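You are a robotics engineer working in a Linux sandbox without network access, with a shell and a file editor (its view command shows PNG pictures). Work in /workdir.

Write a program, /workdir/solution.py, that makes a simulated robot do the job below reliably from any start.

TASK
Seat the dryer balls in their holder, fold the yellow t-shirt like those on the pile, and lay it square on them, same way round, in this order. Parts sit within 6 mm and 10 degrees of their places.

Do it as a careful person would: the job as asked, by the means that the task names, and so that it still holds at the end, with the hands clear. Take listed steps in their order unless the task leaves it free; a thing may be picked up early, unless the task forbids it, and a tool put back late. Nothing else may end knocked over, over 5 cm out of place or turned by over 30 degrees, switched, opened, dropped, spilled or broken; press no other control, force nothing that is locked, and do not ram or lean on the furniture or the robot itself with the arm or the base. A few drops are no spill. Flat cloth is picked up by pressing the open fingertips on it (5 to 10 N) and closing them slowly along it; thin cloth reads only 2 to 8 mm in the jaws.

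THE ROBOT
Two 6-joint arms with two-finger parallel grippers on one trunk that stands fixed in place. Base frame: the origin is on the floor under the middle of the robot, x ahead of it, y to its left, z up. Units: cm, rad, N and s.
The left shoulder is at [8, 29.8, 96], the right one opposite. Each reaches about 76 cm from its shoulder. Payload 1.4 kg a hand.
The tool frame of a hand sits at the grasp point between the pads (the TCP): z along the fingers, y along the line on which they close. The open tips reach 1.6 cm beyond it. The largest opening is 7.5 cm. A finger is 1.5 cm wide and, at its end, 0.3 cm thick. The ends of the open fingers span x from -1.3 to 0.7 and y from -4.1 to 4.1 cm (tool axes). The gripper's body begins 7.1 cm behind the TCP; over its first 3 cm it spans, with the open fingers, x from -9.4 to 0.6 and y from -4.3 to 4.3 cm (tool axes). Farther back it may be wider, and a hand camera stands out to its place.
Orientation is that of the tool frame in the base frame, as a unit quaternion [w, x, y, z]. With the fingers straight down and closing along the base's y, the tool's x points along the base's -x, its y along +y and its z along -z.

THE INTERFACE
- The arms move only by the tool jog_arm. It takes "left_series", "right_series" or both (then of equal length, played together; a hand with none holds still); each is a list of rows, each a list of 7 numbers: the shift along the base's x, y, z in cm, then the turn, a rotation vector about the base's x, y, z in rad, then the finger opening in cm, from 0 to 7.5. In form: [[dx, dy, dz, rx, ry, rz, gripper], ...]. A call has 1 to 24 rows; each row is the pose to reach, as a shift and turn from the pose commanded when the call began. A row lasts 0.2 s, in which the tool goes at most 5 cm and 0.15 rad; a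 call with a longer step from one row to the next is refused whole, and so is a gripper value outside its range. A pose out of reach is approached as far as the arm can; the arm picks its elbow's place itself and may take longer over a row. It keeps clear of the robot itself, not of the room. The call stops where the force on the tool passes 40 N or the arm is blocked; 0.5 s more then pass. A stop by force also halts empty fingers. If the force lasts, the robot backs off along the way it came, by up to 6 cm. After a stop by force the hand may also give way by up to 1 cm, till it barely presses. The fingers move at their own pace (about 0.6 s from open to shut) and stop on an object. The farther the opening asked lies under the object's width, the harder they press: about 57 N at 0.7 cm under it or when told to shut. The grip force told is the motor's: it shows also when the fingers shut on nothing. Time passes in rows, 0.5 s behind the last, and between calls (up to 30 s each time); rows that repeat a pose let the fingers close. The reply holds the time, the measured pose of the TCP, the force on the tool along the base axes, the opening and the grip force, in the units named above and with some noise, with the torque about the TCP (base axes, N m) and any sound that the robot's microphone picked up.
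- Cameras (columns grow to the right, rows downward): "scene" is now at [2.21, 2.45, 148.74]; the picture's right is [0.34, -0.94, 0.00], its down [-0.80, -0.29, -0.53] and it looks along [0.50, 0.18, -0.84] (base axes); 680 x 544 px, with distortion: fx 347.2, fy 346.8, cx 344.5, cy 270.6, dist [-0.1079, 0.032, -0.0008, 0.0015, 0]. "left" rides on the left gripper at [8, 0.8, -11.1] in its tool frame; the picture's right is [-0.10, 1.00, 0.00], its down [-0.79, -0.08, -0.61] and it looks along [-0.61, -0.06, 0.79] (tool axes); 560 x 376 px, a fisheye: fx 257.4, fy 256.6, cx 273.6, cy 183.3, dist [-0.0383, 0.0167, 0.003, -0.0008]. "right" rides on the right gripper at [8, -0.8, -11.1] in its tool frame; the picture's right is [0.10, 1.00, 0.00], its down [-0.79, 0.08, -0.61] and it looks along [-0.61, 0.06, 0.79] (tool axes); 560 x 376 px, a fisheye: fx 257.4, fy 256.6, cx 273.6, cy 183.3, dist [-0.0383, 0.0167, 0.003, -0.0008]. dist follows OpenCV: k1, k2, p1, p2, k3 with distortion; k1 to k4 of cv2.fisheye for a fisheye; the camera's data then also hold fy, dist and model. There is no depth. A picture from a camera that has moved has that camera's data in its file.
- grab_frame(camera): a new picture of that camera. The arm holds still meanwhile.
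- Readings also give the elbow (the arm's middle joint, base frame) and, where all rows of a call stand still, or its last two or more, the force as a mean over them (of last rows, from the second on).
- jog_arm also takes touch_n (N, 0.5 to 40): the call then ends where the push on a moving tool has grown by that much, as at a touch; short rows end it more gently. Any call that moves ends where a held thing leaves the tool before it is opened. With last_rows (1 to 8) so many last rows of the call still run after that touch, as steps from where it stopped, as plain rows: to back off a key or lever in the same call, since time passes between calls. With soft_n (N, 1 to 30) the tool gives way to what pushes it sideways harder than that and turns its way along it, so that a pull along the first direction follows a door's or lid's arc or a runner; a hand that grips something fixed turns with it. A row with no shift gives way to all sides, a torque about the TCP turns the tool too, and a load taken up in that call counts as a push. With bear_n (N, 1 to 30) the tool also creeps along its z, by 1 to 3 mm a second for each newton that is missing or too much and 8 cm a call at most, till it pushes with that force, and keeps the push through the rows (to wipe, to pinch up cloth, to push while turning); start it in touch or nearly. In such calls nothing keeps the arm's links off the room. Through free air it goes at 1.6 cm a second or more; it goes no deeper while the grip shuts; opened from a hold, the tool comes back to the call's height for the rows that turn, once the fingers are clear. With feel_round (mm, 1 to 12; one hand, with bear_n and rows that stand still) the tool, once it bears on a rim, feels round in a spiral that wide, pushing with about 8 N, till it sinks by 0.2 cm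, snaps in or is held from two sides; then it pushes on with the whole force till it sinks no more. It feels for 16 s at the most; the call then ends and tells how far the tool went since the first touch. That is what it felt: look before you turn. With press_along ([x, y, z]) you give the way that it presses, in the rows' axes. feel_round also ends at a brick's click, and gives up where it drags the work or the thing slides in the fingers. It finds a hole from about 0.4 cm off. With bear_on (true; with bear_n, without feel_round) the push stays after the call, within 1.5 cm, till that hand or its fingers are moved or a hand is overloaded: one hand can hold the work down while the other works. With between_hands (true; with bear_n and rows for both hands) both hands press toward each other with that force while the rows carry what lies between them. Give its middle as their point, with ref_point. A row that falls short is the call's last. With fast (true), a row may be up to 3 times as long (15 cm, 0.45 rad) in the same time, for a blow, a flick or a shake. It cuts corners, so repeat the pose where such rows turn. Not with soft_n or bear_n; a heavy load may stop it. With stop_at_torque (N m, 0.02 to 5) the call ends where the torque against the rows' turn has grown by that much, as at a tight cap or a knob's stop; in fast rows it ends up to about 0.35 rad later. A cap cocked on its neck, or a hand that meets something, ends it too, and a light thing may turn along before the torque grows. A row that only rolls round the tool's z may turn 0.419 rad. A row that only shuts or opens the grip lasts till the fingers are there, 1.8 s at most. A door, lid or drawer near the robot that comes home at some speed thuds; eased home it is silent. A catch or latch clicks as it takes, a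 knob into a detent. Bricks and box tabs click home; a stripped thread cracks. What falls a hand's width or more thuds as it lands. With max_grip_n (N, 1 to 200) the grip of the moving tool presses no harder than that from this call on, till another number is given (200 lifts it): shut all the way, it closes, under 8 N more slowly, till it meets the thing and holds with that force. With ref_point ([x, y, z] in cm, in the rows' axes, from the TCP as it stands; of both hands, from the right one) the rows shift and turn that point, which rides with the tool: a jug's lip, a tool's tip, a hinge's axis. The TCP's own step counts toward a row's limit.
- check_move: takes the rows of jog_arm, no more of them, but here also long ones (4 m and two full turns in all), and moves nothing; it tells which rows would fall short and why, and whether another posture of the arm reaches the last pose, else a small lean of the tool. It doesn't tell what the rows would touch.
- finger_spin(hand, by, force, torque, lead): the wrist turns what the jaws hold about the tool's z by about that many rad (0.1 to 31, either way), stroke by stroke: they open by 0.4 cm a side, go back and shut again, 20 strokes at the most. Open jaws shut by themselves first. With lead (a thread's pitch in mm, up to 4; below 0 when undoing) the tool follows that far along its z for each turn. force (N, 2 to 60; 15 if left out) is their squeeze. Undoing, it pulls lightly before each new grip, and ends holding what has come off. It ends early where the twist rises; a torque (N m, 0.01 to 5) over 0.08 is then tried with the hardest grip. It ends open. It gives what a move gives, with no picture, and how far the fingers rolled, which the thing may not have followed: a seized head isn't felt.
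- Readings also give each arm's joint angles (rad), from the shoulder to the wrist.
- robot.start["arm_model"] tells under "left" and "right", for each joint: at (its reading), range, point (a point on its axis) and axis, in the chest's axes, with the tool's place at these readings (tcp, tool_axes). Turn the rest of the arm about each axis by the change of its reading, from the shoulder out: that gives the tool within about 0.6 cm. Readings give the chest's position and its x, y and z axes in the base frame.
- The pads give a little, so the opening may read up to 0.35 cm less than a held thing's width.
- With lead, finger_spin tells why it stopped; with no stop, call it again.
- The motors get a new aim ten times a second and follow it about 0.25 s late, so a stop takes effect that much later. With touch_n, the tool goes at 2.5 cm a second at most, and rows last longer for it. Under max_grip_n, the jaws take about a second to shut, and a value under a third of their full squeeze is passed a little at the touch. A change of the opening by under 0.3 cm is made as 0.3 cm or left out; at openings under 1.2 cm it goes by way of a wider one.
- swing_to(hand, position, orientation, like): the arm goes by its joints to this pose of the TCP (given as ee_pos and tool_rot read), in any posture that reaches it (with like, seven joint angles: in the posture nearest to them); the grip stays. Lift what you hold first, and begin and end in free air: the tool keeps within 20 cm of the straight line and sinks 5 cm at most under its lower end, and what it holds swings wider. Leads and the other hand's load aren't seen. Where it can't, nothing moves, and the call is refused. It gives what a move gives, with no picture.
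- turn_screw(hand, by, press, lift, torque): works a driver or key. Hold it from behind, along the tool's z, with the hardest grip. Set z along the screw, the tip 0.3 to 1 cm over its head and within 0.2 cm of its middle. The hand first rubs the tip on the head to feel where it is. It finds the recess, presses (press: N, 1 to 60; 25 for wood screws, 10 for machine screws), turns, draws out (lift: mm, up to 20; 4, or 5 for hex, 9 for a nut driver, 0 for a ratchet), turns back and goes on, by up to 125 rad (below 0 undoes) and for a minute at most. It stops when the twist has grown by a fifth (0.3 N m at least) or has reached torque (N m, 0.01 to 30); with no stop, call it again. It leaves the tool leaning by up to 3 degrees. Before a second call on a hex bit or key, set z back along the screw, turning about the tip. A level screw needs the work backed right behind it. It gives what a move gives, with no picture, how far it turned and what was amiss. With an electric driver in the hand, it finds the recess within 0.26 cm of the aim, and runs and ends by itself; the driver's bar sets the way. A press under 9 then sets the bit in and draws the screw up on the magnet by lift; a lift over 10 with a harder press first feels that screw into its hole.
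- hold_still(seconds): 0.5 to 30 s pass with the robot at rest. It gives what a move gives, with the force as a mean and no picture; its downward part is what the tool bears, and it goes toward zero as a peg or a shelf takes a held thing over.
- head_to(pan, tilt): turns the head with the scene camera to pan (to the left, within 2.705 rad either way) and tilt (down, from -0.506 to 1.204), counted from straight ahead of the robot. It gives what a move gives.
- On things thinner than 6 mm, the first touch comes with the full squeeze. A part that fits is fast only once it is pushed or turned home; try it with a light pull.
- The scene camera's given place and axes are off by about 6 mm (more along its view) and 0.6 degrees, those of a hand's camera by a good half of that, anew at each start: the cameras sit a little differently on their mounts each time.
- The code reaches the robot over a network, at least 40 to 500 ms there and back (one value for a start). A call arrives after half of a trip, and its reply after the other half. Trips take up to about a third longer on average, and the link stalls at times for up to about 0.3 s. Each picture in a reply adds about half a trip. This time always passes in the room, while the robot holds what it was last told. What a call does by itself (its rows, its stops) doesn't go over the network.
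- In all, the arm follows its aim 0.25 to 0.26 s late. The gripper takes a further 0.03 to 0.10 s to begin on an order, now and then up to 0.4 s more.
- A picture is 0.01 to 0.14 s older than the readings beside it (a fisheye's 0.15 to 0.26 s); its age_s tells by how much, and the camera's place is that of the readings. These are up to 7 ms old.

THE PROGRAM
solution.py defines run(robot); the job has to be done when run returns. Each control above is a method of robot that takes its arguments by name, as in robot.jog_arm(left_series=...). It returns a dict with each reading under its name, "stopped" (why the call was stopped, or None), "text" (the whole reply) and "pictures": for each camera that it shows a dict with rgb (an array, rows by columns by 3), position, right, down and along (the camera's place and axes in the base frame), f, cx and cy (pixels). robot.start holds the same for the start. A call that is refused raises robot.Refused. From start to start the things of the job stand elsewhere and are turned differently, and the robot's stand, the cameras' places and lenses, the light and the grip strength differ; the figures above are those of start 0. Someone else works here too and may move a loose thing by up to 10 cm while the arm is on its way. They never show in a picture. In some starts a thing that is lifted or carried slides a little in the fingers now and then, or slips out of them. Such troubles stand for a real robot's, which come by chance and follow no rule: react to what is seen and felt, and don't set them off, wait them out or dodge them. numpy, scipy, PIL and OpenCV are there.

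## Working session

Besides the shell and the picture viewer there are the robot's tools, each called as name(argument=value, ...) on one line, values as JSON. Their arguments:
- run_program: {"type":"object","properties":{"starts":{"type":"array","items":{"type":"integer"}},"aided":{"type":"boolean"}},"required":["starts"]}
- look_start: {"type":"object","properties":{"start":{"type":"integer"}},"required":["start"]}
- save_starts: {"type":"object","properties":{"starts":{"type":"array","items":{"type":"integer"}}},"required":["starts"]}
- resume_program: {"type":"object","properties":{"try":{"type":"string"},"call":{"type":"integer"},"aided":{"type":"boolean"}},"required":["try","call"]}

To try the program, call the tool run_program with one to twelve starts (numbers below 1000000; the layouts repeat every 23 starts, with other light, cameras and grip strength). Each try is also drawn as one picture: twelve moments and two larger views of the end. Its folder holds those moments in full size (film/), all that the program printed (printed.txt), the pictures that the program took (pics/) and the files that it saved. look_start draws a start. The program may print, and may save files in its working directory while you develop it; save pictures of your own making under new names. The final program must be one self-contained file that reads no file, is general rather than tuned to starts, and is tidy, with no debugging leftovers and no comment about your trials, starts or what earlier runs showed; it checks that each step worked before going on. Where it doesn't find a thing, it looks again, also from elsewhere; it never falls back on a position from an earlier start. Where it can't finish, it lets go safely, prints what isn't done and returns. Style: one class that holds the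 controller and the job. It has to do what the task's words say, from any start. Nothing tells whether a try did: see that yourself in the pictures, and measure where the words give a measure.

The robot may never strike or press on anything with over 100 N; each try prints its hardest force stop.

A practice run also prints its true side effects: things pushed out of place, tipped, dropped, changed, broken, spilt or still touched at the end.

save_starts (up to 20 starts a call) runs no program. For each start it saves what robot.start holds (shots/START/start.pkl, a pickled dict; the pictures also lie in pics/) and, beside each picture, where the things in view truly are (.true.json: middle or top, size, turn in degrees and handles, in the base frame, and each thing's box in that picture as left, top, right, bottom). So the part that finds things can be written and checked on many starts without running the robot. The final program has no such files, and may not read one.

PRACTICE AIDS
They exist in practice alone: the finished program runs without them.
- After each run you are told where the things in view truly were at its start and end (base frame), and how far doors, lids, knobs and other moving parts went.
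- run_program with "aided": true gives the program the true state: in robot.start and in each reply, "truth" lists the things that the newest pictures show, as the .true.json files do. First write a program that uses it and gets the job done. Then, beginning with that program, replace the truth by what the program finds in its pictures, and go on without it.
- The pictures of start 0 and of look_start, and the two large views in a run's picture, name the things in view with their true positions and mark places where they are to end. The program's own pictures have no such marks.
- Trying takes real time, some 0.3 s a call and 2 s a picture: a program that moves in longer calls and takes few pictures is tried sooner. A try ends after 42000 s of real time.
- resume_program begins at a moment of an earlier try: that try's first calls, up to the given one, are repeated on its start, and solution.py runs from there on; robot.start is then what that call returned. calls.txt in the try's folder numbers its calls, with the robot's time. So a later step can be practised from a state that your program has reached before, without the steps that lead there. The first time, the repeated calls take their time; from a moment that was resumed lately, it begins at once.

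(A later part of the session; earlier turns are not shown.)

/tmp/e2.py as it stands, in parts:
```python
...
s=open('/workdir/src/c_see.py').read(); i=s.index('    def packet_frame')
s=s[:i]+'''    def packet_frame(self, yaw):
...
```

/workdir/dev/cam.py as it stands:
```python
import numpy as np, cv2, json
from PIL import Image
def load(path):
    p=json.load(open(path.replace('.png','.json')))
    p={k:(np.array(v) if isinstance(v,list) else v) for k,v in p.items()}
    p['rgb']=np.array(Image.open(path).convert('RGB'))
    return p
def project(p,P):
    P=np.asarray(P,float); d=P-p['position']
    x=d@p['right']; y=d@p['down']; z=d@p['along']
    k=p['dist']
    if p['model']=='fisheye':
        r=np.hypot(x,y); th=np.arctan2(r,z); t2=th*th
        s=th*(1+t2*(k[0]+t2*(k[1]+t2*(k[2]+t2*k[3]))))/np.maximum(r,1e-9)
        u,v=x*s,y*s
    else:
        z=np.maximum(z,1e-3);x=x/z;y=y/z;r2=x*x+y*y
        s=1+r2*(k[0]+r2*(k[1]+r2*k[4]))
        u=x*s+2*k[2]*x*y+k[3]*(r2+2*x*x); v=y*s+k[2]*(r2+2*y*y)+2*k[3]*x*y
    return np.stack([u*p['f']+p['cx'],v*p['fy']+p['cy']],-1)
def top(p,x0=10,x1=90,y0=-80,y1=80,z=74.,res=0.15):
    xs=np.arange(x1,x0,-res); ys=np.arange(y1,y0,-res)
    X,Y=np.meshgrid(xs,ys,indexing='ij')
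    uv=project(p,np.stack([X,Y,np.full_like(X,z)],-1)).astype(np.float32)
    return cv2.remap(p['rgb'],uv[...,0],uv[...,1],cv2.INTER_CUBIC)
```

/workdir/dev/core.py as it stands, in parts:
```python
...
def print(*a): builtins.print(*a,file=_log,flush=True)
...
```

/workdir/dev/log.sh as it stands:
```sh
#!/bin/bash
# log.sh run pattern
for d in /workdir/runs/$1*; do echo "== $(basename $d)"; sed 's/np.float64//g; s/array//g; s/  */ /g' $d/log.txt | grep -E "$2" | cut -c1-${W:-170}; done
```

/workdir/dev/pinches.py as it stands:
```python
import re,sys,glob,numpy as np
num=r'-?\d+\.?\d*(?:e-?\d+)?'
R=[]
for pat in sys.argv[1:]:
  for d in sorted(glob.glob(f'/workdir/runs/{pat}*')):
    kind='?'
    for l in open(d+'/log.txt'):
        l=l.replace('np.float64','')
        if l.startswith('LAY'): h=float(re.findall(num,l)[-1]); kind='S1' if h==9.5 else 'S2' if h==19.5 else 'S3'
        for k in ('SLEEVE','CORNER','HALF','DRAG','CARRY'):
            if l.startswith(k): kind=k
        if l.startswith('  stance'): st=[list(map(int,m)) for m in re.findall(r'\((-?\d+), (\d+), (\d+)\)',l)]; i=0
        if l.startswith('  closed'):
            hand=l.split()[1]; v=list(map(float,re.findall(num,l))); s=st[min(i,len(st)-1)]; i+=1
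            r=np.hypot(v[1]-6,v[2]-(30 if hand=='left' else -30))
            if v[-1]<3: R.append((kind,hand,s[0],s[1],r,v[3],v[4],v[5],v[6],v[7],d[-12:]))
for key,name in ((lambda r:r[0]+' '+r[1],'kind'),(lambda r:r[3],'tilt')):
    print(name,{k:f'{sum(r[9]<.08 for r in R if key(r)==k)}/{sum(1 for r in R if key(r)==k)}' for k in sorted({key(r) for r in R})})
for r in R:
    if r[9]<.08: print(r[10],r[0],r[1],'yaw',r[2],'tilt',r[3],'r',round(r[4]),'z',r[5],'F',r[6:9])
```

```bash
cd /workdir && S=300 C=4 python3 dev/packs.py 044 && cp /tmp/a.png /tmp/p44.png; cat dev/ends.py; S=230 C=8 D=44 P='[2,3,4,-1]' python3 dev/ends.py 044; cp /tmp/a.png /tmp/e44.png
```

```text
"""ends.py run... : scene pictures near the pile, turned into its frame. P=python list slice of the pictures after DRAG"""
import sys,glob,os,re
sys.path.insert(0,'/workdir/dev')
from cam import *
S=int(os.environ.get('S',300)); D=float(os.environ.get('D',34)); cols=int(os.environ.get('C',6)); ims=[]; Z=float(os.environ.get('Z',79))
for d in [d for r in sys.argv[1:] for d in sorted(glob.glob(f'/workdir/runs/{r}*'))]:
    log=open(d+'/log.txt').read()
    if 'RESULT' not in log: continue
    m=re.findall(r'pile \[\s*(\S+)\s+(\S+)\s*\] (\S+)',log)[-1]; x,y,yaw=map(float,m)
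    T=[float(t) for t in re.findall(r'LOOK (\S+)',log.split('DRAG')[-1])]
    ts=[float(l.split()[1]) for l in open(d+'/calls.txt') if 'grab_frame' in l]
    ps=sorted(p for p in glob.glob(d+'/pics/*.png') if not os.path.basename(p).startswith('000')); ts=ts[len(ts)-len(ps):]
    ts,ps=zip(*[(u,p) for u,p in zip(ts,ps) if 'scene' in p])
    ks=[min(range(len(ts)),key=lambda k:abs(ts[k]-t-0.3)+(9 if ts[k]<t-0.06 else 0)) for t in T]
    ks=[ks[0]-3,ks[0]-2,ks[0]-1]+ks
    for k in [ks[min(i,len(ks)-1)] for i in eval(os.environ.get('P','[-1]'))]:
        R=int(S*1.5); im=top(load(ps[k]),x0=x-D*.75,x1=x+D*.75,y0=y-D*.75,y1=y+D*.75,res=D/S,z=Z)[:R,:R].copy()
        M=cv2.getRotationMatrix2D((R/2,R/2),-yaw,1); M[:,2]-=(R-S)/2; im=cv2.warpAffine(im,M,(S,S),flags=cv2.INTER_CUBIC)
        im=np.clip(im*(205/np.percentile(im,90)),0,255).astype(np.uint8)
        for sa in(1,-1):
            for sb in(1,-1):
                p=np.array([S/2+sb*8.7*S/D,S/2+sa*9.5*S/D]).astype(int); cv2.line(im,tuple(p),(p[0]-sb*8,p[1]),(0,0,255)); cv2.line(im,tuple(p),(p[0],p[1]-sa*8),(0,0,255))
        cv2.putText(im,os.path.basename(d).replace('start','')+' '+os.path.basename(ps[k])[:3],(3,11),0,0.4,(255,0,0),1); ims.append(im)
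while len(ims)%cols: ims.append(ims[0]*0)
Image.fromarray(np.vstack([np.hstack(ims[i:i+cols]) for i in range(0,len(ims),cols)])).save('/tmp/a.png')
```

View /tmp/p44.png

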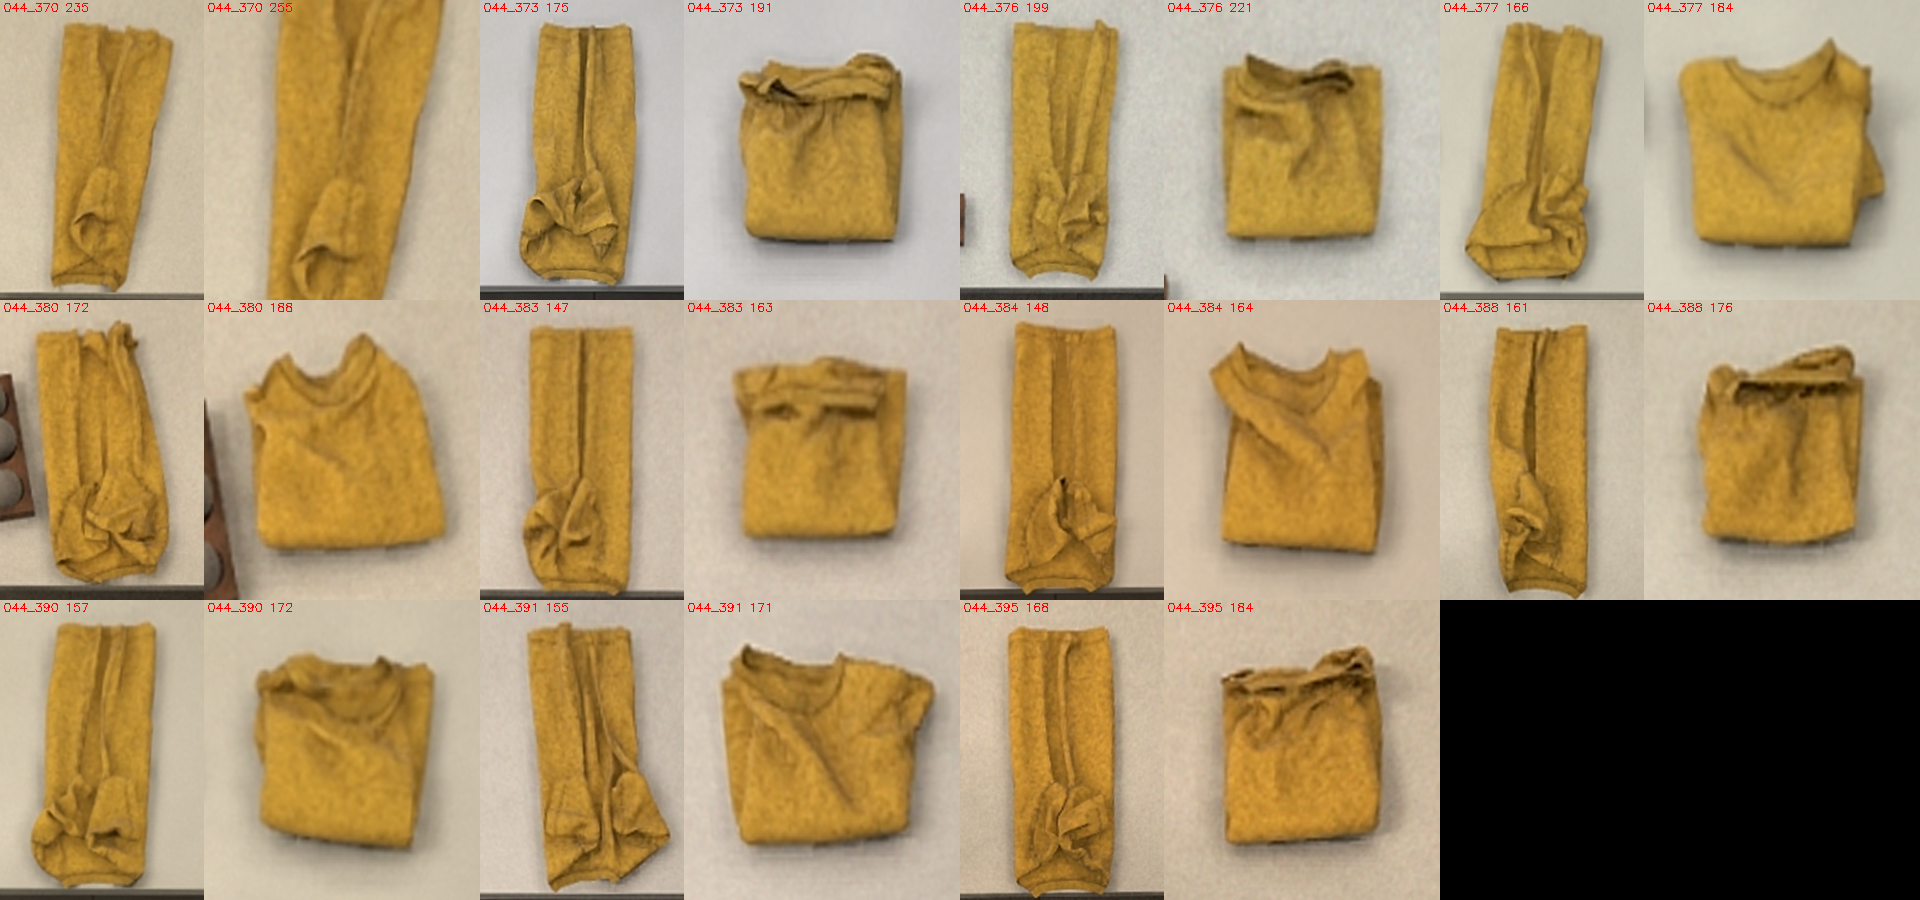

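View /tmp/e44.png

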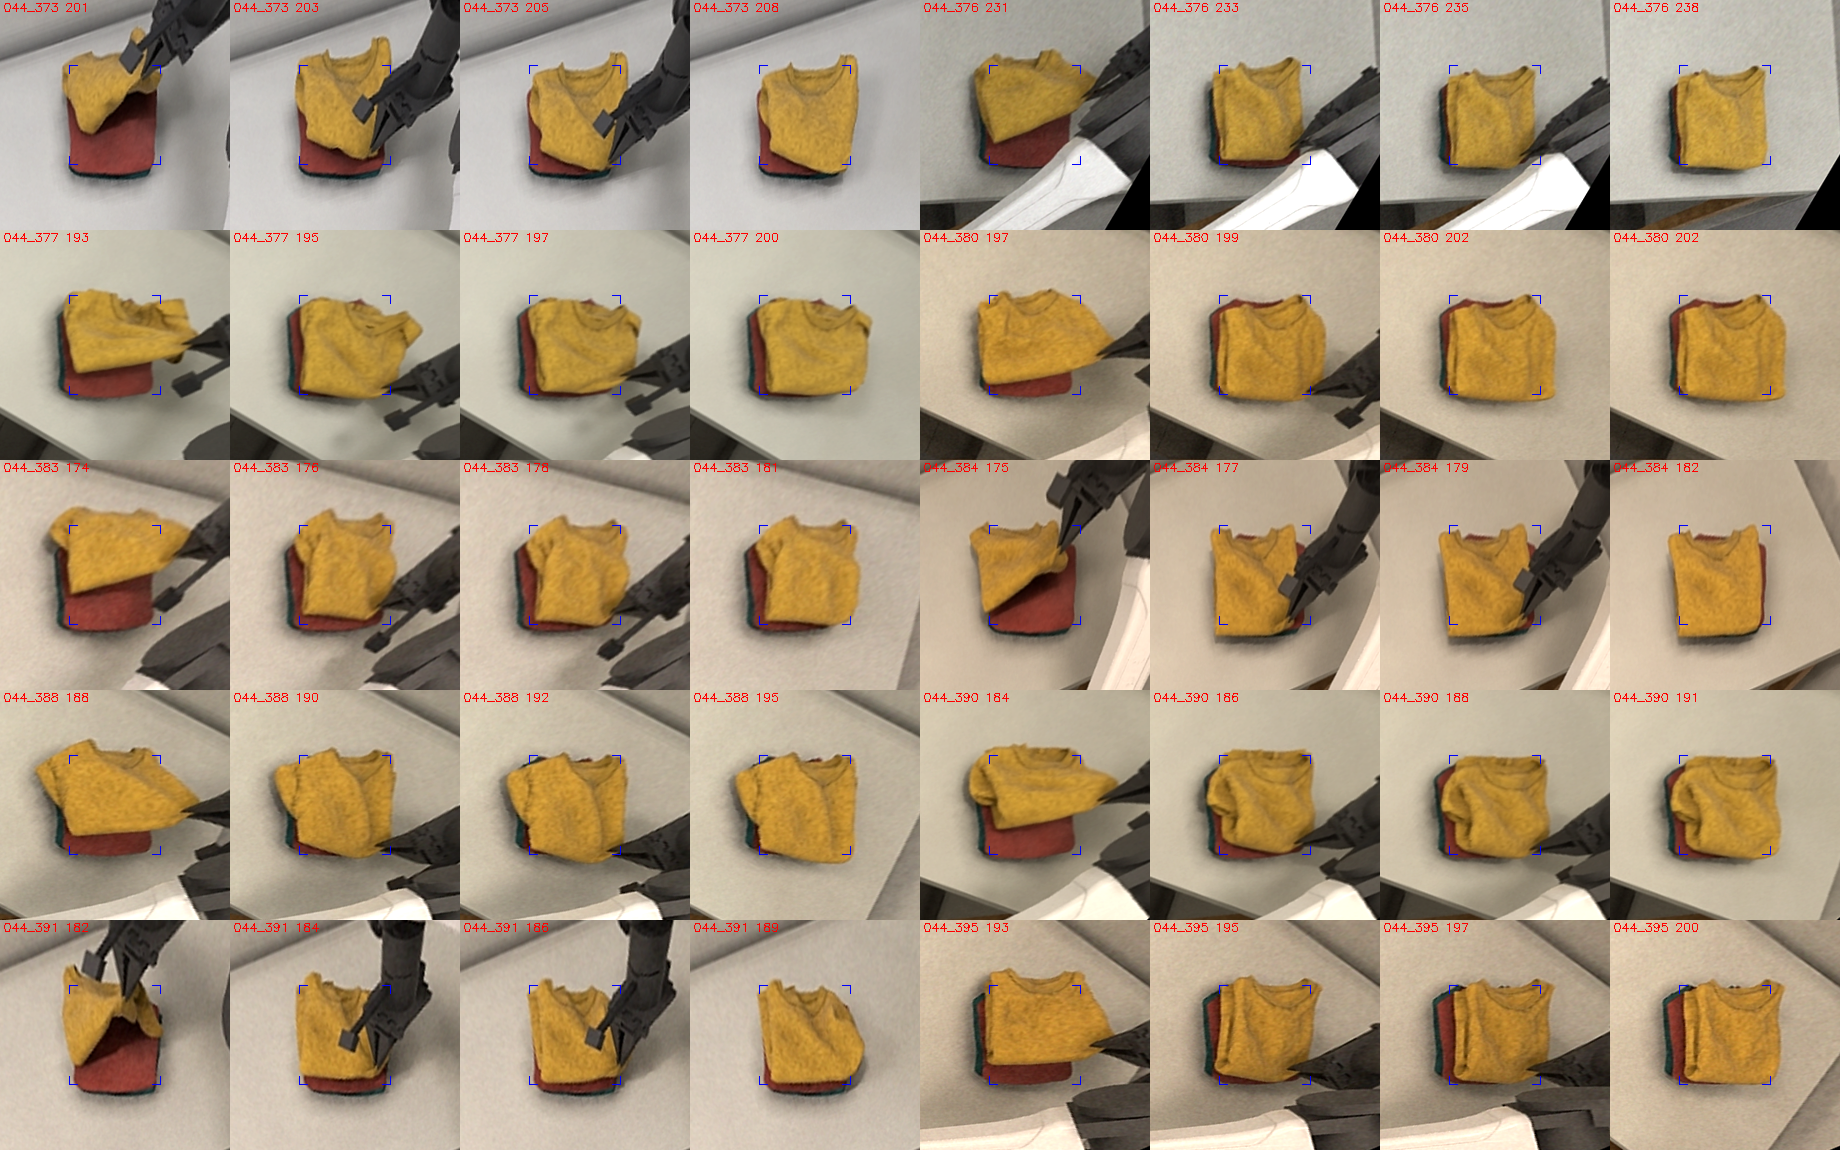

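```bash
cd /workdir && W=200 dev/log.sh 044 'SIDE|fold edge|more|  edges|axis' | sed 's/\[(\[.*//' | cut -c1-150 | head -330
```

```text
== 044_start370
 axis [66.2 -8.8] 174.45 L 38.59 [(2, 14.1, 14.1), (8, 14.2, 14.2), (14, 14.2, 14.5), (20, 14.4, 14.8), (26, 21.1, 21.5), (31, 19.2, 20.6)]
 axis [66.2 -8.8] 174.45 L 38.59 [(2, 14.1, 14.1), (8, 14.2, 14.2), (14, 14.2, 14.5), (20, 14.4, 14.8), (26, 21.1, 21.5), (31, 19.2, 20.6)]
SIDE left left 4.75 12.73 5.07 r 61.94
SIDE left right 27.22 20.37 -0.57 r 55.82
 fold edge [8.4 8.3 8.5 8.3 8.2 7.8 8. 7.9 7.8 7.7 7.7 7.7 7.6 7.7] 
 more {'left': (0.3365849479422174), 'right': (0.0)} {'left': (8.1), 'right': (8.1)}
 axis [ 66.9 -10.8] 169.36 L 39.03 [(2, 10.9, 11.3), (8, 10.2, 11.9), (14, 9.3, 12.5), (20, 8.1, 17.6), (26, 7.3, 21.4), (31, 6.5, 18.1)]
SIDE right right 1.44 12.53 5.27 r 59.22
SIDE right left 28.99 19.77 0.03 r 62.05
 fold edge [8.9 8.9 8.7 8.6 8.4 8. 8. 7.9 7.8 7.5 7.5 7.3 7.3 7.2] 
 more {'right': (1.4724836264427594), 'left': (0.0)} {'right': (8.130232229720212), 'left': (9.299999999999999)}
 fold edge [8.8 8.9 8.7 8.5 8.2 8. 7.9 7.9 7.7 7.5 7.4 7.3 7.3 7.2] 
 more {'right': (1.3143730840561254), 'left': (0.0)} {'right': (8.130232229720212), 'left': (9.299999999999999)}
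 fold edge [8.3 8.1 8.4 8.2 8.2 7.9 7.8 7.7 7.6 7.4 7.4 7.3 7.3 7.2]
 axis [67.3 -9.1] 173.77 L 39.29 [(2, 7.7, 8.0), (8, 7.7, 7.7), (14, 7.1, 7.1), (20, 6.5, 6.7), (26, 6.0, 6.2), (31, 5.5, 6.0)]
 axis [70.1 -9.4] 172.18 L 38.09 [(2, 7.6, 8.3), (8, 7.3, 8.0), (14, 6.7, 7.1), (20, 5.9, 7.1), (26, 5.6, 6.7), (31, 5.4, 6.3)]
 axis [70.1 -9.4] 173.13 L 38.48 [(2, 7.6, 8.2), (8, 7.5, 7.9), (14, 7.3, 7.0), (20, 6.5, 6.9), (26, 6.0, 6.3), (31, 5.4, 6.1)]
 axis [70.1 -9.4] 172.92 L 38.2 [(2, 7.6, 8.2), (8, 7.5, 8.0), (14, 7.2, 7.1), (20, 6.4, 6.9), (26, 6.0, 6.4), (31, 5.3, 5.9)]
== 044_start373
 axis [65.8 -2.7] 183.29 L 38.29 [(2, 13.4, 13.4), (8, 13.8, 13.9), (14, 14.4, 14.0), (20, 14.7, 14.2), (26, 17.5, 15.9), (31, 17.7, 17.0)]
 axis [65.8 -2.7] 183.29 L 38.29 [(2, 13.4, 13.4), (8, 13.8, 13.9), (14, 14.4, 14.0), (20, 14.7, 14.2), (26, 17.5, 15.9), (31, 17.7, 17.0)]
SIDE left left 1.94 11.9 5.9 r 60.86
SIDE left right 26.55 15.92 3.88 r 52.89
 fold edge [9.4 9.5 9.2 9.3 9. 0. 0. 7.6 7.7 7.7 7.8 8.1 8.8 9.1] 
 more {'left': (2.049368294900127), 'right': (0.0)} {'left': (8.1), 'right': (8.1)}
 fold edge [8.6 8.7 8.7 8.6 8.6 0. 0. 7.6 7.7 7.8 7.8 8.1 8.8 9.1] 
 more {'left': (0.4528134163275759), 'right': (0.0)} {'left': (8.1), 'right': (8.1)}
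 axis [66.2 -4.6] 178.87 L 38.12 [(2, 10.2, 11.2), (8, 10.3, 11.8), (14, 9.8, 12.3), (20, 9.1, 13.0), (26, 7.5, 15.3), (31, 8.6, 16.4)]
SIDE right right 1.3 12.07 5.73 r 61.62
SIDE right left 26.71 14.78 5.02 r 58.77
 fold edge [9.5 9.6 9.7 9.8 9.8 9.9 9.8 0. 0. 9.6 9.5 9.4 9.1 8.6] 
 more {'right': (2.556397967820061), 'left': (2.049819661739754)} {'right': (8.404514153542186), 'left': (8.048357510452172)}
 fold edge [7.9 8. 7.7 8.1 8.2 8.1 8.2 8.1 8.3 8.2 8.3 8.2 8.1 8. ] 
 more {'right': (0.0), 'left': (0.0)} {'right': (8.404514153542186), 'left': (8.048357510452172)}
 axis [66.5 -2.1] 184.98 L 38.63 [(2, 6.6, 6.7), (8, 7.1, 7.3), (14, 7.4, 7.6), (20, 6.9, 7.5), (26, 7.5, 7.3), (31, 8.5, 6.8)]
 axis [69.6 -3.6] 178.63 L 37.13 [(2, 6.6, 6.8), (8, 7.2, 7.4), (14, 7.1, 7.5), (20, 7.0, 7.6), (26, 8.0, 7.0), (31, 8.7, 6.9)]
== 044_start376
 axis [ 60.5 -19.2] 177.35 L 36.93 [(2, 13.2, 13.3), (8, 14.2, 13.3), (14, 14.3, 13.5), (20, 18.4, 13.8), (26, 21.3, 20.3), (31, 18.4, 17.3)]
 axis [ 60.5 -19.2] 177.35 L 36.93 [(2, 13.2, 13.3), (8, 14.2, 13.3), (14, 14.3, 13.5), (20, 18.4, 13.8), (26, 21.3, 20.3), (31, 18.4, 17.3)]
SIDE left left 4.63 12.33 5.47 r 61.89
SIDE left right 26.5 19.32 0.48 r 42.62
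 fold edge [6. 9.3 9.3 9. 8.7 8.4 8.4 8.1 8. 7.9 7.8 7.9 7.9 7.8] 
 more {'left': (2.2077821501311092), 'right': (0.0)} {'left': (8.1), 'right': (8.1)}
 fold edge [8.1 8.7 8.4 8.4 8.1 8. 8. 7.9 7.6 7.7 7.8 7.9 7.9 7.8] 
 more {'left': (0.28798626199746735), 'right': (0.0)} {'left': (8.1), 'right': (8.1)}
 axis [ 61.1 -20.9] 173.36 L 37.3 [(2, 11.0, 11.0), (8, 10.3, 11.4), (14, 9.6, 12.3), (20, 9.0, 17.0), (26, 7.9, 19.6), (31, 7.7, 15.7)]
 axis [ 62. -10.8] 175.98 L 37.24 [(2, 10.5, 11.2), (8, 10.1, 11.7), (14, 9.5, 12.5), (20, 8.9, 17.3), (26, 8.2, 19.9), (31, 8.1, 15.2)]
SIDE right right 1.36 11.83 5.97 r 55.28
SIDE right left 28.0 16.81 2.99 r 61.98
 fold edge [8.2 8.1 8.1 7.9 7.7 7.7 7.5 7.4 7.4 7.8 8.2 7.4 7.2 6.9] 
 more {'right': (0.0), 'left': (0.0)} {'right': (8.01695116841711), 'left': (8.151514523065238)}
 axis [62.7 -9. ] 180.16 L 37.35 [(2, 7.4, 7.6), (8, 7.4, 7.8), (14, 7.3, 7.4), (20, 7.3, 7.1), (26, 7.3, 6.7), (31, 7.5, 6.7)]
 axis [63.9 -9. ] 179.02 L 36.44 [(2, 7.4, 7.6), (8, 7.3, 7.5), (14, 7.2, 6.6), (20, 7.3, 6.5), (26, 7.2, 6.8), (31, 7.3, 6.5)]
== 044_start377
 axis [67.1 -5.8] 192.09 L 34.95 [(2, 15.6, 12.9), (8, 16.9, 12.7), (14, 18.1, 11.3), (20, 21.9, 10.1), (26, 24.6, 13.5), (31, 16.9, 15.0)]
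 axis [67.1 -5.8] 192.09 L 34.95 [(2, 15.6, 12.9), (8, 16.9, 12.7), (14, 18.1, 11.3), (20, 21.9, 10.1), (26, 24.6, 13.5), (31, 16.9, 15.0)]
SIDE left left 3.52 12.65 5.15 r 61.76
SIDE left right 27.31 16.29 3.51 r 52.85
 fold edge [ 8. 8.6 8.8 9. 9.2 9.4 9.6 9.4 9.4 9.4 10.2 11. 11.6 11.4] 
 more {'left': (0.0), 'right': (4.0)} {'left': (8.1), 'right': (8.1)}
 fold edge [8. 8. 8. 8. 8. 7.8 7.6 7.6 7.6 7.2 7.2 8. 9.6 9.8] 
 more {'left': (0.0), 'right': (0.15457384853649359)} {'left': (8.1), 'right': (8.1)}
 axis [67.3 -8.1] 182.19 L 34.64 [(2, 10.8, 10.4), (8, 11.1, 10.0), (14, 11.7, 9.6), (20, 11.6, 9.6), (26, 11.3, 15.9), (31, 13.7, 16.9)]
SIDE right right 1.23 12.32 5.48 r 61.35
SIDE right left 27.31 17.72 2.08 r 62.02
 fold edge [8.2 8. 8. 7.9 7.7 7.6 7.6 7.4 7.3 8. 8. 7.5 8.1 8.1] 
 more {'right': (0.0), 'left': (0.0)} {'right': (8.566101560744091), 'left': (7.762784833913963)}
 axis [68.2 -6.6] 174.79 L 36.4 [(2, 7.2, 6.9), (8, 7.6, 7.0), (14, 7.7, 6.8), (20, 7.9, 6.5), (26, 7.4, 7.0), (31, 8.6, 7.3)]
 axis [75.9 -7.8] 174.33 L 37.01 [(2, 7.2, 6.9), (8, 7.6, 6.7), (14, 7.9, 6.5), (20, 7.9, 6.3), (26, 7.9, 6.7), (31, 9.3, 7.8)]
== 044_start380
 axis [ 62.4 -16. ] 183.94 L 38.4 [(2, 13.8, 12.9), (8, 13.6, 13.6), (14, 14.1, 11.2), (20, 14.4, 10.3), (26, 21.5, 10.5), (31, 20.1, 10.4)]
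 axis [ 60.4 -17. ] 175.38 L 35.84 [(2, 9.6, 14.8), (8, 13.9, 14.8), (14, 11.4, 16.8), (20, 9.5, 19.1), (26, 8.5, 19.6), (31, 10.0, 19.1)]
 axis [ 62.7 -14.7] 187.81 L 36.9 [(2, 14.2, 14.3), (8, 14.6, 14.3), (14, 14.8, 13.5), (20, 18.9, 13.3), (26, 22.5, 13.5), (31, 19.2, 13.9)]
 axis [ 62.7 -14.7] 187.81 L 36.9 [(2, 14.2, 14.3), (8, 14.6, 14.3), (14, 14.8, 13.5), (20, 18.9, 13.3), (26, 22.5, 13.5), (31, 19.2, 13.9)]
SIDE left left 3.45 13.61 4.19 r 62.01
SIDE left right 29.78 18.79 1.01 r 42.08
 fold edge [6.3 9.1 8.9 8.8 8.6 8.4 8.1 7.9 7.7 7.8 7.6 7.6 7.8 7.7] 
 more {'left': (0.2022253011778936), 'right': (0.0)} {'left': (8.1), 'right': (8.1)}
 axis [ 62.9 -17.3] 182.58 L 35.9 [(2, 11.1, 11.2), (8, 11.1, 11.4), (14, 11.0, 11.8), (20, 10.3, 11.8), (26, 10.1, 12.9), (31, 10.1, 13.3)]
 axis [63.6 -7.8] 186.04 L 35.57 [(2, 10.8, 11.2), (8, 11.1, 11.8), (14, 11.0, 12.3), (20, 10.8, 12.3), (26, 10.7, 13.4), (31, 10.3, 13.8)]
SIDE right right 1.6 10.85 6.85 r 58.22
SIDE right left 26.41 13.87 5.93 r 61.78
 fold edge [10.7 10.9 10.8 10.8 1.9 0. 0. 0. 0. 10.5 11.3 11.3 11.2 10.8] 
 more {'right': (4.0), 'left': (4.0)} {'right': (7.2260114905452095), 'left': (7.53334629198673)}
 fold edge [6.5 6.6 6.7 6.7 7.8 8.2 8.5 8.7 8.9 8.9 9. 8.9 8.6 8. ] 
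 more {'right': (0.0), 'left': (2.2235014352407347)} {'right': (7.2260114905452095), 'left': (7.53334629198673)}
 fold edge [5.8 5.8 6.2 6.6 6.8 6.7 6.9 7.1 7. 7. 6.9 6.8 6.6 5.8]
 axis [64.5 -4. ] 188.44 L 36.61 [(2, 7.3, 7.3), (8, 7.9, 7.4), (14, 8.2, 7.8), (20, 8.7, 8.3), (26, 9.0, 8.4), (31, 9.1, 7.9)]
== 044_start383
 axis [67.4 -1.9] 179.13 L 39.29 [(2, 14.0, 14.8), (8, 13.7, 14.9), (14, 13.8, 15.0), (20, 14.1, 15.1), (26, 16.5, 21.2), (31, 17.6, 22.2)]
 axis [67.4 -1.9] 179.13 L 39.29 [(2, 14.0, 14.8), (8, 13.7, 14.9), (14, 13.8, 15.0), (20, 14.1, 15.1), (26, 16.5, 21.2), (31, 17.6, 22.2)]
SIDE left left 2.62 13.08 4.72 r 62.05
SIDE left right 26.64 15.92 3.88 r 56.07
 fold edge [9.8 9.8 9.5 9.7 9.7 9.5 9.1 0. 8.7 8.4 9. 9.4 9.6 9.6] 
 more {'left': (2.7465173584144615), 'right': (1.7788178981582945)} {'left': (8.1), 'right': (8.1)}
 fold edge [8.4 7.8 7.5 7.7 8.3 8.3 8.3 7.5 7.1 7. 7.4 8.2 8.4 8.2] 
 more {'left': (0.0), 'right': (0.0)} {'left': (8.1), 'right': (8.1)}
 axis [67.9 -4.8] 174.31 L 39.46 [(2, 11.0, 11.4), (8, 10.5, 12.1), (14, 9.7, 12.8), (20, 8.9, 13.4), (26, 7.3, 21.2), (31, 8.6, 18.9)]
SIDE right right 1.83 12.58 5.22 r 61.99
SIDE right left 28.87 20.74 -0.94 r 61.48
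 fold edge [8.3 8.4 8.4 8.3 8.5 8.5 8.6 8.6 8.5 8.7 8.6 8.8 8.6 8.7] 
 more {'right': (0.21186960830523915), 'left': (0.6635100941298013)} {'right': (8.000815716507864), 'left': (8.135220250285256)}
 axis [70.3 -2.9] 180.13 L 38.35 [(2, 7.5, 7.5), (8, 7.5, 7.3), (14, 7.6, 7.2), (20, 7.6, 7.2), (26, 7.8, 7.0), (31, 8.4, 7.0)]
== 044_start384
 axis [63.9 -2.2] 179.59 L 38.96 [(2, 14.2, 14.2), (8, 14.0, 14.0), (14, 14.1, 14.1), (20, 14.5, 14.3), (26, 21.3, 17.5), (31, 20.4, 18.4)]
 axis [63.9 -2.2] 179.59 L 38.96 [(2, 14.2, 14.2), (8, 14.0, 14.0), (14, 14.1, 14.1), (20, 14.5, 14.3), (26, 21.3, 17.5), (31, 20.4, 18.4)]
SIDE left left 1.75 12.84 4.96 r 59.45
SIDE left right 28.0 20.45 -0.65 r 56.94
 fold edge [9.2 8.9 8.9 8.7 8.7 8.7 8.5 8.5 8.2 8.2 8.4 8.4 8.6 9. ] 
 more {'left': (1.246625917391036), 'right': (0.341388378275731)} {'left': (8.1), 'right': (8.1)}
 fold edge [8.4 8.5 8.5 8.5 8.5 8.3 8.3 8.1 8. 8.2 8.2 8.4 8.6 8.8] 
 more {'left': (0.16622099249124744), 'right': (0.1615315927826586)} {'left': (8.1), 'right': (8.1)}
 axis [65.1 -4.8] 174.27 L 39.02 [(2, 11.2, 11.3), (8, 10.7, 11.9), (14, 10.0, 12.4), (20, 9.4, 13.1), (26, 8.6, 17.1), (31, 8.3, 17.9)]
SIDE right right 1.27 12.98 4.82 r 59.82
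SIDE right left 26.46 15.88 3.92 r 57.53
 fold edge [8.4 8.4 8.4 8.6 8.5 8.7 8.5 8.5 8.5 8.5 8.3 8.3 8.3 8.1] 
 more {'right': (0.4370869952217653), 'left': (0.09926235046029674)} {'right': (8.165696462328151), 'left': (8.096068476627982)}
 axis [65.8 -2.6] 179.01 L 38.71 [(2, 7.2, 7.4), (8, 7.5, 7.7), (14, 7.4, 8.0), (20, 7.5, 7.9), (26, 7.6, 7.8), (31, 7.7, 7.7)]
== 044_start387
== 044_start388
 axis [63.9 0.3] 179.57 L 38.79 [(2, 14.5, 14.8), (8, 14.4, 14.8), (14, 14.2, 14.8), (20, 13.9, 14.9), (26, 14.5, 21.5), (31, 15.4, 22.0)]
 axis [63.9 0.3] 179.57 L 38.79 [(2, 14.5, 14.8), (8, 14.4, 14.8), (14, 14.2, 14.8), (20, 13.9, 14.9), (26, 14.5, 21.5), (31, 15.4, 22.0)]
SIDE right right 0.89 12.79 5.01 r 59.6
SIDE right left 28.9 20.96 -1.16 r 58.49
 fold edge [7.8 7.8 7.6 7.8 7.8 7.8 7.6 7.6 7.6 7.4 7.4 7.4 7.4 7.4] 
 more {'right': (0.0), 'left': (0.0)} {'right': (8.1), 'left': (8.1)}
 axis [65.1 2.3] 184.56 L 39.58 [(2, 10.6, 10.2), (8, 11.3, 9.7), (14, 11.7, 9.1), (20, 12.0, 8.2), (26, 13.5, 7.5), (31, 14.9, 7.1)]
SIDE left left 1.25 12.69 5.11 r 60.4
SIDE left right 26.45 13.5 6.3 r 53.08
 fold edge [ 8.2 2.5 1.7 0. 0. 0. 0. 0. 0. 0. 10. 11.8 11.6 10.6] 
SIDE left right 28.83 10.68 4.68 r 49.4
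 fold edge [0. 0. 0. 0. 0. 0.7 3.3 2.5 1.2 2.6 3.4 7.4 7.4 7.4] 
 axis [65.1 0.3] 180.48 L 39.17 [(2, 6.6, 6.5), (8, 7.6, 6.6), (14, 7.7, 6.4), (20, 7.5, 6.3), (26, 7.0, 6.4), (31, 6.2, 6.4)]
== 044_start390
 axis [66.1 -6.1] 179.63 L 38.36 [(2, 13.9, 14.2), (8, 13.4, 14.4), (14, 13.6, 14.6), (20, 14.1, 14.7), (26, 16.5, 21.5), (31, 17.3, 21.1)]
 axis [66.1 -6.1] 179.63 L 38.36 [(2, 13.9, 14.2), (8, 13.4, 14.4), (14, 13.6, 14.6), (20, 14.1, 14.7), (26, 16.5, 21.5), (31, 17.3, 21.1)]
SIDE left left 2.46 12.81 4.99 r 62.25
SIDE left right 26.45 15.87 3.93 r 51.78
 fold edge [9. 9.2 9.4 9.4 9.2 9.4 9. 0. 7.9 8.1 7.9 8.7 9.1 9.1] 
 more {'left': (2.1186755013065977), 'right': (0.5658563794441029)} {'left': (8.1), 'right': (8.1)}
 fold edge [9. 9. 8.6 8.6 7. 8. 8. 0. 7.1 7.3 7.3 8.3 8.7 8.7] 
 more {'left': (0.39359441011077934), 'right': (0.0)} {'left': (8.1), 'right': (8.1)}
 axis [66.5 -8.5] 176.14 L 38.47 [(2, 11.0, 11.3), (8, 10.8, 11.9), (14, 10.0, 12.3), (20, 9.0, 12.9), (26, 8.2, 21.0), (31, 9.4, 18.6)]
SIDE right right 1.92 12.26 5.54 r 59.78
SIDE right left 30.14 17.99 1.81 r 61.97
 fold edge [8.6 8.6 8.4 8.4 8.4 8.4 8.2 8. 7.9 7.9 7.7 7.7 7.5 7.3] 
 more {'right': (1.824523058676176), 'left': (0.2635695648597398)} {'right': (7.646465270627734), 'left': (7.322810087332724)}
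 fold edge [7.6 7.8 8. 8. 8. 8. 8. 7.8 7.7 7.7 7.5 7.5 7.5 7.3] 
 more {'right': (0.2877095790899613), 'left': (0.13343407066621538)} {'right': (7.646465270627734), 'left': (7.322810087332724)}
 axis [67.4 -6.4] 180.59 L 39.01 [(2, 6.9, 7.1), (8, 7.7, 7.3), (14, 8.0, 7.2), (20, 8.1, 7.2), (26, 7.7, 6.9), (31, 9.4, 6.8)]
 axis [69.9 -6.8] 178.34 L 37.67 [(2, 7.1, 7.3), (8, 7.9, 7.2), (14, 8.2, 7.0), (20, 8.2, 7.0), (26, 8.2, 6.7), (31, 9.9, 6.7)]
== 044_start391
 axis [66. 7.1] 183.11 L 37.54 [(2, 13.5, 13.5), (8, 13.6, 14.4), (14, 14.0, 14.2), (20, 14.2, 13.8), (26, 22.6, 13.9), (31, 19.6, 14.4)]
 axis [66. 7.1] 183.11 L 37.54 [(2, 13.5, 13.5), (8, 13.6, 14.4), (14, 14.0, 14.2), (20, 14.2, 13.8), (26, 22.6, 13.9), (31, 19.6, 14.4)]
SIDE right right 3.97 12.29 5.51 r 61.37
SIDE right left 26.39 12.86 6.86 r 50.25
 fold edge [ 9. 9. 8.9 0. 0. 0. 0. 0. 0. 0. 10.4 12. 11.6 10.7] 
 more {'right': (0.6503165888270388), 'left': (4.0)} {'right': (8.1), 'left': (8.1)}
 fold edge [7.9 7.8 7.8 7.7 7.2 7. 6.3 0. 0. 5.3 6.6 7.8 7.8 6.9] 
 more {'right': (0.0), 'left': (0.0)} {'right': (8.1), 'left': (8.1)}
 axis [67.1 9.1] 177.97 L 38.06 [(2, 10.3, 11.0), (8, 10.2, 11.4), (14, 10.1, 11.2), (20, 9.9, 10.2), (26, 16.2, 11.0), (31, 17.1, 13.0)]
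SIDE left left 1.28 12.04 5.76 r 60.64
SIDE left right 29.72 18.78 1.02 r 61.99
 fold edge [8.8 9. 8.9 8.7 8.6 8.4 8.3 8.1 7.8 8. 7.8 7.7 7.4 7.2] 
 more {'left': (1.4542406279469198), 'right': (0.0)} {'left': (8.248975535849542), 'right': (8.295257619365898)}
 fold edge [8.4 8.6 8.5 8.3 8.3 8.2 8.1 7.9 7.8 7.6 7.9 7.5 7.4 7.2] 
 more {'left': (0.5800205131031291), 'right': (0.0)} {'left': (8.248975535849542), 'right': (8.295257619365898)}
 axis [67.6 6.5] 178.86 L 38.29 [(2, 7.7, 7.3), (8, 7.8, 7.9), (14, 7.5, 8.2), (20, 6.7, 7.7), (26, 6.0, 9.0), (31, 5.5, 10.7)]
 axis [70.8 7.2] 181.36 L 37.95 [(2, 7.5, 7.4), (8, 7.2, 7.8), (14, 6.9, 7.7), (20, 6.5, 7.9), (26, 6.0, 10.8), (31, 5.8, 12.3)]
== 044_start395
 axis [ 58.9 -12.2] 181.69 L 38.6 [(2, 14.3, 14.2), (8, 14.2, 14.0), (14, 14.6, 14.5), (20, 14.6, 14.5), (26, 17.8, 20.5), (31, 18.5, 21.2)]
 axis [ 58.9 -12.2] 181.69 L 38.6 [(2, 14.3, 14.2), (8, 14.2, 14.0), (14, 14.6, 14.5), (20, 14.6, 14.5), (26, 17.8, 20.5), (31, 18.5, 21.2)]
SIDE left left 1.9 12.78 5.02 r 58.07
SIDE left right 26.7 16.97 2.83 r 42.0
 fold edge [ 9.2 9.2 9.2 9.3 9.2 9.3 9.3 9.6 9.5 9.6 9.7 9.8 10.1 10.2] 
 more {'left': (1.2870617418979649), 'right': (3.132568916357421)} {'left': (8.1), 'right': (8.1)}
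 fold edge [8.2 8.2 8.2 8.3 8.2 8.2 8.2 8.3 8.3 8.2 8.2 8.2 8.3 8.4] 
 more {'left': (0.0), 'right': (0.0)} {'left': (8.1), 'right': (8.1)}
 axis [ 60.2 -14.8] 176.15 L 39.06 [(2, 11.7, 11.6), (8, 11.1, 11.8), (14, 10.3, 12.4), (20, 9.3, 13.0), (26, 8.5, 20.3), (31, 8.0, 17.9)]
 axis [60.7 -9.3] 177.49 L 39.12 [(2, 11.6, 11.9), (8, 11.2, 12.3), (14, 10.7, 13.0), (20, 9.8, 17.9), (26, 8.8, 20.9), (31, 8.6, 15.7)]
SIDE right right 1.32 12.51 5.29 r 54.44
SIDE right left 28.63 18.84 0.96 r 62.01
 fold edge [9.5 9.3 9.2 9. 8.8 8.5 8.3 8.1 8. 7.8 7.8 7.5 7.5 7.5] 
 more {'right': (4.0), 'left': (0.0)} {'right': (7.20780456762144), 'left': (8.188129791508516)}
 fold edge [7.1 6.9 7.6 7.8 7.8 7.9 7.9 7.9 7.8 7.8 7.8 7.5 7.7 7.5] 
 more {'right': (0.0521271843553599), 'left': (0.0)} {'right': (7.20780456762144), 'left': (8.188129791508516)}
 axis [61.6 -7.1] 181.55 L 38.9 [(2, 7.4, 7.4), (8, 7.4, 7.7), (14, 7.5, 7.7), (20, 7.5, 7.6), (26, 7.1, 7.4), (31, 7.2, 7.3)]
```

```bash
cd /workdir && cat > dev/final.py <<'E'
"""final.py run : true end state in the pile's frame"""
import sys,glob,re,numpy as np
P={}
import json
for d in [d for r in sys.argv[1:] for d in sorted(glob.glob(f'/workdir/runs/{r}*'))]:
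    log=open(d+'/log.txt').read()
    if 'RESULT' not in log: continue
    x,y,yaw=map(float,re.findall(r'pile \[\s*(\S+)\s+(\S+)\s*\] (\S+)',log)[-1])
    T=eval(re.findall(r'LOOK \S+ \S+ area \d+ (.*)',log)[-1]); s=[t for t in T if 'neck' in t][0]
    red=[t for t in T if 'size' in t]
    L=int(d.split('start')[1])%23
    for f in glob.glob('/workdir/shots/*/pics/*.true.json'):
        if int(f.split('/')[3])%23==L:
            for t in json.load(open(f))['things']:
                if 'red' in t['name']: x,y,yaw=t['centre'][0],t['centre'][1],t['yaw']+90; tr='T'
    u=np.array([np.cos(np.radians(yaw)),np.sin(np.radians(yaw))]); M=np.array([u,[-u[1],u[0]]])
    f=lambda p:np.round((np.array(p)[...,:2]-(x,y))@M.T,1).tolist()
    print(d[-3:],'c',f(s['centre']),'corn',f(s['corners']),'neck',f(s['neck']),'top',s['top_z'],'open',s['lies_open'],re.findall('RESULT(.*)',log)[-1])
E
python3 dev/final.py 044; W=200 dev/log.sh 044 'WATCH|DRAG|HALF|FAILED' | cut -c1-140; python3 dev/pinches.py 044
```

```text
373 c [-1.7, -0.1] corn [[-7.1, 7.4], [-11.4, -6.6], [4.6, -9.7], [6.2, 8.7]] neck [7.1, -1.1] top 82.5 open 0.26  [-0.6 -0.7] 0.4 22.52 18.69
376 c [0.0, -2.1] corn [[-8.5, 5.5], [-8.6, -9.3], [8.6, -11.0], [9.5, 5.9]] neck [9.1, -2.1] top 82.2 open 0.26  [-1.2  1.1] 2.62 19.04 16.97
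377 c [-1.7, -1.0] corn [[6.5, 8.7], [-9.5, 7.0], [-9.5, -7.7], [3.8, -10.8]] neck [5.0, -2.5] top 81.9 open 0.27  [-0.6 -1.4] 0.04 18.48 21.25
380 c [-2.1, -0.2] corn [[5.7, 8.7], [-9.8, 8.1], [-10.3, -10.0], [9.1, -4.7]] neck [7.1, -0.8] top 82.2 open 0.28  [-1.2 -0.8] 0.89 20.03 20.93
383 c [0.1, 0.9] corn [[8.2, 8.7], [-8.3, 8.4], [-8.9, -6.1], [7.6, -8.3]] neck [9.3, -0.1] top 82.3 open 0.26  [ 0.2 -0.4] 1.27 20.55 19.41
384 c [-3.3, 0.3] corn [[-12.1, 7.6], [-11.4, -7.1], [6.5, -6.3], [5.2, 9.8]] neck [6.0, 1.5] top 81.8 open 0.26  [-2.   1.6] 3.78 20.65 17.26
388 c [-0.0, -0.1] corn [[7.4, 11.5], [-7.1, 8.2], [-9.4, -7.7], [6.0, -10.6]] neck [9.3, -2.2] top 81.8 open 0.31  [-1.   1.5] 3.53 21.0 22.77
390 c [-0.7, 0.8] corn [[9.2, 8.5], [-8.0, 7.3], [-9.3, -6.1], [8.7, -7.5]] neck [7.3, -0.0] top 82.5 open 0.27  [-0.6  0.3] 2.18 19.77 20.89
391 c [-0.9, -0.8] corn [[-9.0, 6.5], [-7.8, -9.8], [8.1, -5.9], [7.7, 9.2]] neck [7.1, 1.3] top 82.7 open 0.27  [ 0.  -1.1] 4.05 19.8 19.3
395 c [-1.6, -0.3] corn [[7.1, 8.0], [-10.0, 7.5], [-10.5, -6.2], [9.1, -6.0]] neck [7.6, -1.4] top 81.8 open 0.26  [ 0.3 -0.9] 0.19 19.72 19.12
== 044_start370
HALF left 38.09 pull 11.14 31.99 -5.39
HALF right 38.09 pull 11.14 32.39 6.21
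HALF left 38.48 pull 11.14 33.88 -5.47
HALF right 38.48 pull 11.14 33.68 6.13
HALF left 38.2 pull 11.15 33.7 -5.52
HALF right 38.2 pull 11.15 32.5 6.08
FAILED the t-shirt does not fold in half
== 044_start373
HALF left 37.13 pull 10.62 32.33 -7.0
HALF right 37.13 pull 10.62 33.83 5.21
DRAG [42.8 -9.2] [ 52.9 -43.9] turn -19.66 lift 14.5
WATCH [2.9 0.7] -2.29 23.02 17.89 short 2.72 aside -0.01
WATCH [ 0.3 -0.4] -2.72 22.53 18.24 short 0.01 aside -0.49
== 044_start376
HALF left 36.44 pull 4.91 32.94 -6.28
HALF right 36.44 pull 4.91 33.64 5.32
DRAG [ 44.8 -14. ] [ 32.4 -69.9] turn -2.92 lift 14.5
WATCH [0.3 1.7] 6.2 18.6 17.03 short 1.37 aside 1.1
WATCH [-1.2 1.2] 3.21 18.59 17.03 short -0.11 aside 0.01
== 044_start377
HALF left 37.01 pull 15.94 31.81 -7.9
HALF right 37.01 pull 15.94 32.01 6.1
DRAG [47.6 -9.6] [ 52.3 -49.6] turn 25.94 lift 14.5
WATCH [-1.4 -1. ] -12.33 18.49 23.14 short -1.7 aside -3.18
WATCH [-0.5 -1.3] -1.12 17.87 21.1 short -1.11 aside 0.1
== 044_start380
HALF left 36.61 pull 5.48 32.91 -7.52
HALF right 36.61 pull 5.48 32.21 6.25
DRAG [ 45.2 -16. ] [ 41.1 -51.4] turn 16.63 lift 14.5
WATCH [-1.1 -0.7] 0.43 19.99 20.95 short -1.3 aside 0.01
== 044_start383
HALF left 38.35 pull 11.34 32.95 -6.7
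HALF right 38.35 pull 11.34 35.05 5.31
DRAG [44.4 -8. ] [ 55.7 -62.2] turn 14.49 lift 14.5
WATCH [1.4 0.2] 0.44 20.27 19.26 short 1.21 aside 0.49
WATCH [ 0.2 -0.3] 0.69 20.52 19.47 short -0.07 aside 0.34
== 044_start384
HALF left 38.71 pull 6.82 35.11 -6.34
HALF right 38.71 pull 6.82 35.51 6.07
DRAG [43.6 -7.8] [ 38.2 -51.3] turn -22.74 lift 14.5
WATCH [-1.8 2.2] 1.12 21.01 16.25 short -0.09 aside -1.13
WATCH [-1.9 1.9] 3.52 20.73 16.8 short -0.34 aside -0.4
== 044_start387
FAILED the t-shirt does not come to lie flat
== 044_start388
HALF left 39.17 pull 6.12 34.07 -5.82
HALF right 39.17 pull 6.12 36.17 5.78
DRAG [44.4 -6. ] [ 42.5 -63.4] turn 22.01 lift 14.5
WATCH [-0.1 1.8] 4.7 20.91 22.67 short 0.99 aside 0.48
WATCH [-0.9 1.4] 4.07 20.91 22.49 short 0.07 aside 0.23
== 044_start390
HALF left 37.67 pull 10.91 33.17 -8.21
HALF right 37.67 pull 10.91 34.97 4.85
DRAG [43.6 -9.4] [ 44.9 -62.1] turn 23.93 lift 14.5
WATCH [0.8 1.2] 1.47 19.79 20.22 short 1.34 aside 0.17
WATCH [-0.4 0.3] 2.09 19.47 20.37 short -0.12 aside 0.3
== 044_start391
HALF left 37.95 pull 11.84 34.45 -3.76
HALF right 37.95 pull 11.84 30.75 10.24
DRAG [45. -1.2] [ 49.6 -25.4] turn -21.01 lift 14.5
WATCH [0.7 1.7] -6.19 19.5 16.97 short 1.74 aside -1.9
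WATCH [0. 0.2] 2.0 19.69 17.37 short 0.15 aside 0.46
== 044_start395
HALF left 38.9 pull 2.61 34.4 -5.94
HALF right 38.9 pull 2.61 34.8 5.66
DRAG [ 43.6 -14.6] [ 48.3 -64.8] turn 30.38 lift 14.5
WATCH [1. 0.4] -5.07 20.03 18.96 short 1.05 aside -1.16
WATCH [ 0.5 -0.8] 0.07 19.65 18.8 short -0.07 aside 0.49
kind {'DRAG right': '0/10', 'HALF left': '7/17', 'HALF right': '6/16', 'S3 left': '6/66', 'S3 right': '1/64'}
tilt {0: '2/57', 10: '0/27', 20: '12/43', 28: '4/26', 36: '2/20'}
044_start370 S3 left yaw -75 tilt 36 r 60 z 74.9 F (-1.4, 0.7, 4.4)
044_start370 S3 left yaw 75 tilt 0 r 60 z 74.8 F (-2.1, 0.9, 5.1)
044_start370 S3 left yaw -60 tilt 36 r 63 z 75.0 F (-1.0, -0.5, 4.3)
044_start370 HALF left yaw -83 tilt 28 r 46 z 74.6 F (-2.2, 5.0, 10.0)
044_start370 HALF right yaw 67 tilt 20 r 35 z 73.9 F (-5.7, -2.5, 14.4)
044_start370 HALF left yaw 67 tilt 20 r 46 z 74.6 F (-0.9, 2.7, 8.3)
044_start370 HALF right yaw 67 tilt 20 r 38 z 73.9 F (-1.9, -1.5, 11.2)
044_start370 HALF left yaw -82 tilt 28 r 43 z 74.6 F (-3.3, 5.0, 13.2)
044_start370 HALF right yaw 68 tilt 20 r 33 z 73.9 F (-5.0, -3.1, 17.3)
044_start370 HALF left yaw 68 tilt 20 r 44 z 74.6 F (-2.1, 3.0, 9.1)
044_start370 HALF right yaw 68 tilt 20 r 35 z 73.9 F (-0.8, -3.9, 14.2)
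044_start370 HALF left yaw -82 tilt 28 r 44 z 74.6 F (-3.1, 4.9, 11.2)
044_start370 HALF right yaw 68 tilt 20 r 35 z 73.9 F (-4.4, -2.5, 14.9)
044_start370 HALF left yaw 68 tilt 20 r 44 z 74.6 F (-1.2, 3.9, 8.7)
044_start370 HALF right yaw 68 tilt 20 r 37 z 73.9 F (-1.4, -2.6, 10.7)
044_start376 S3 left yaw -75 tilt 28 r 59 z 74.7 F (-2.0, 1.5, 5.0)
044_start376 HALF left yaw -76 tilt 20 r 41 z 74.4 F (-2.0, 5.2, 12.0)
044_start377 S3 right yaw 45 tilt 20 r 53 z 74.1 F (-1.2, -0.2, 6.3)
044_start387 S3 left yaw -75 tilt 20 r 53 z 74.5 F (-1.1, 0.6, 5.6)
044_start395 S3 left yaw 53 tilt 0 r 59 z 75.6 F (-0.4, -0.7, 5.3)
```

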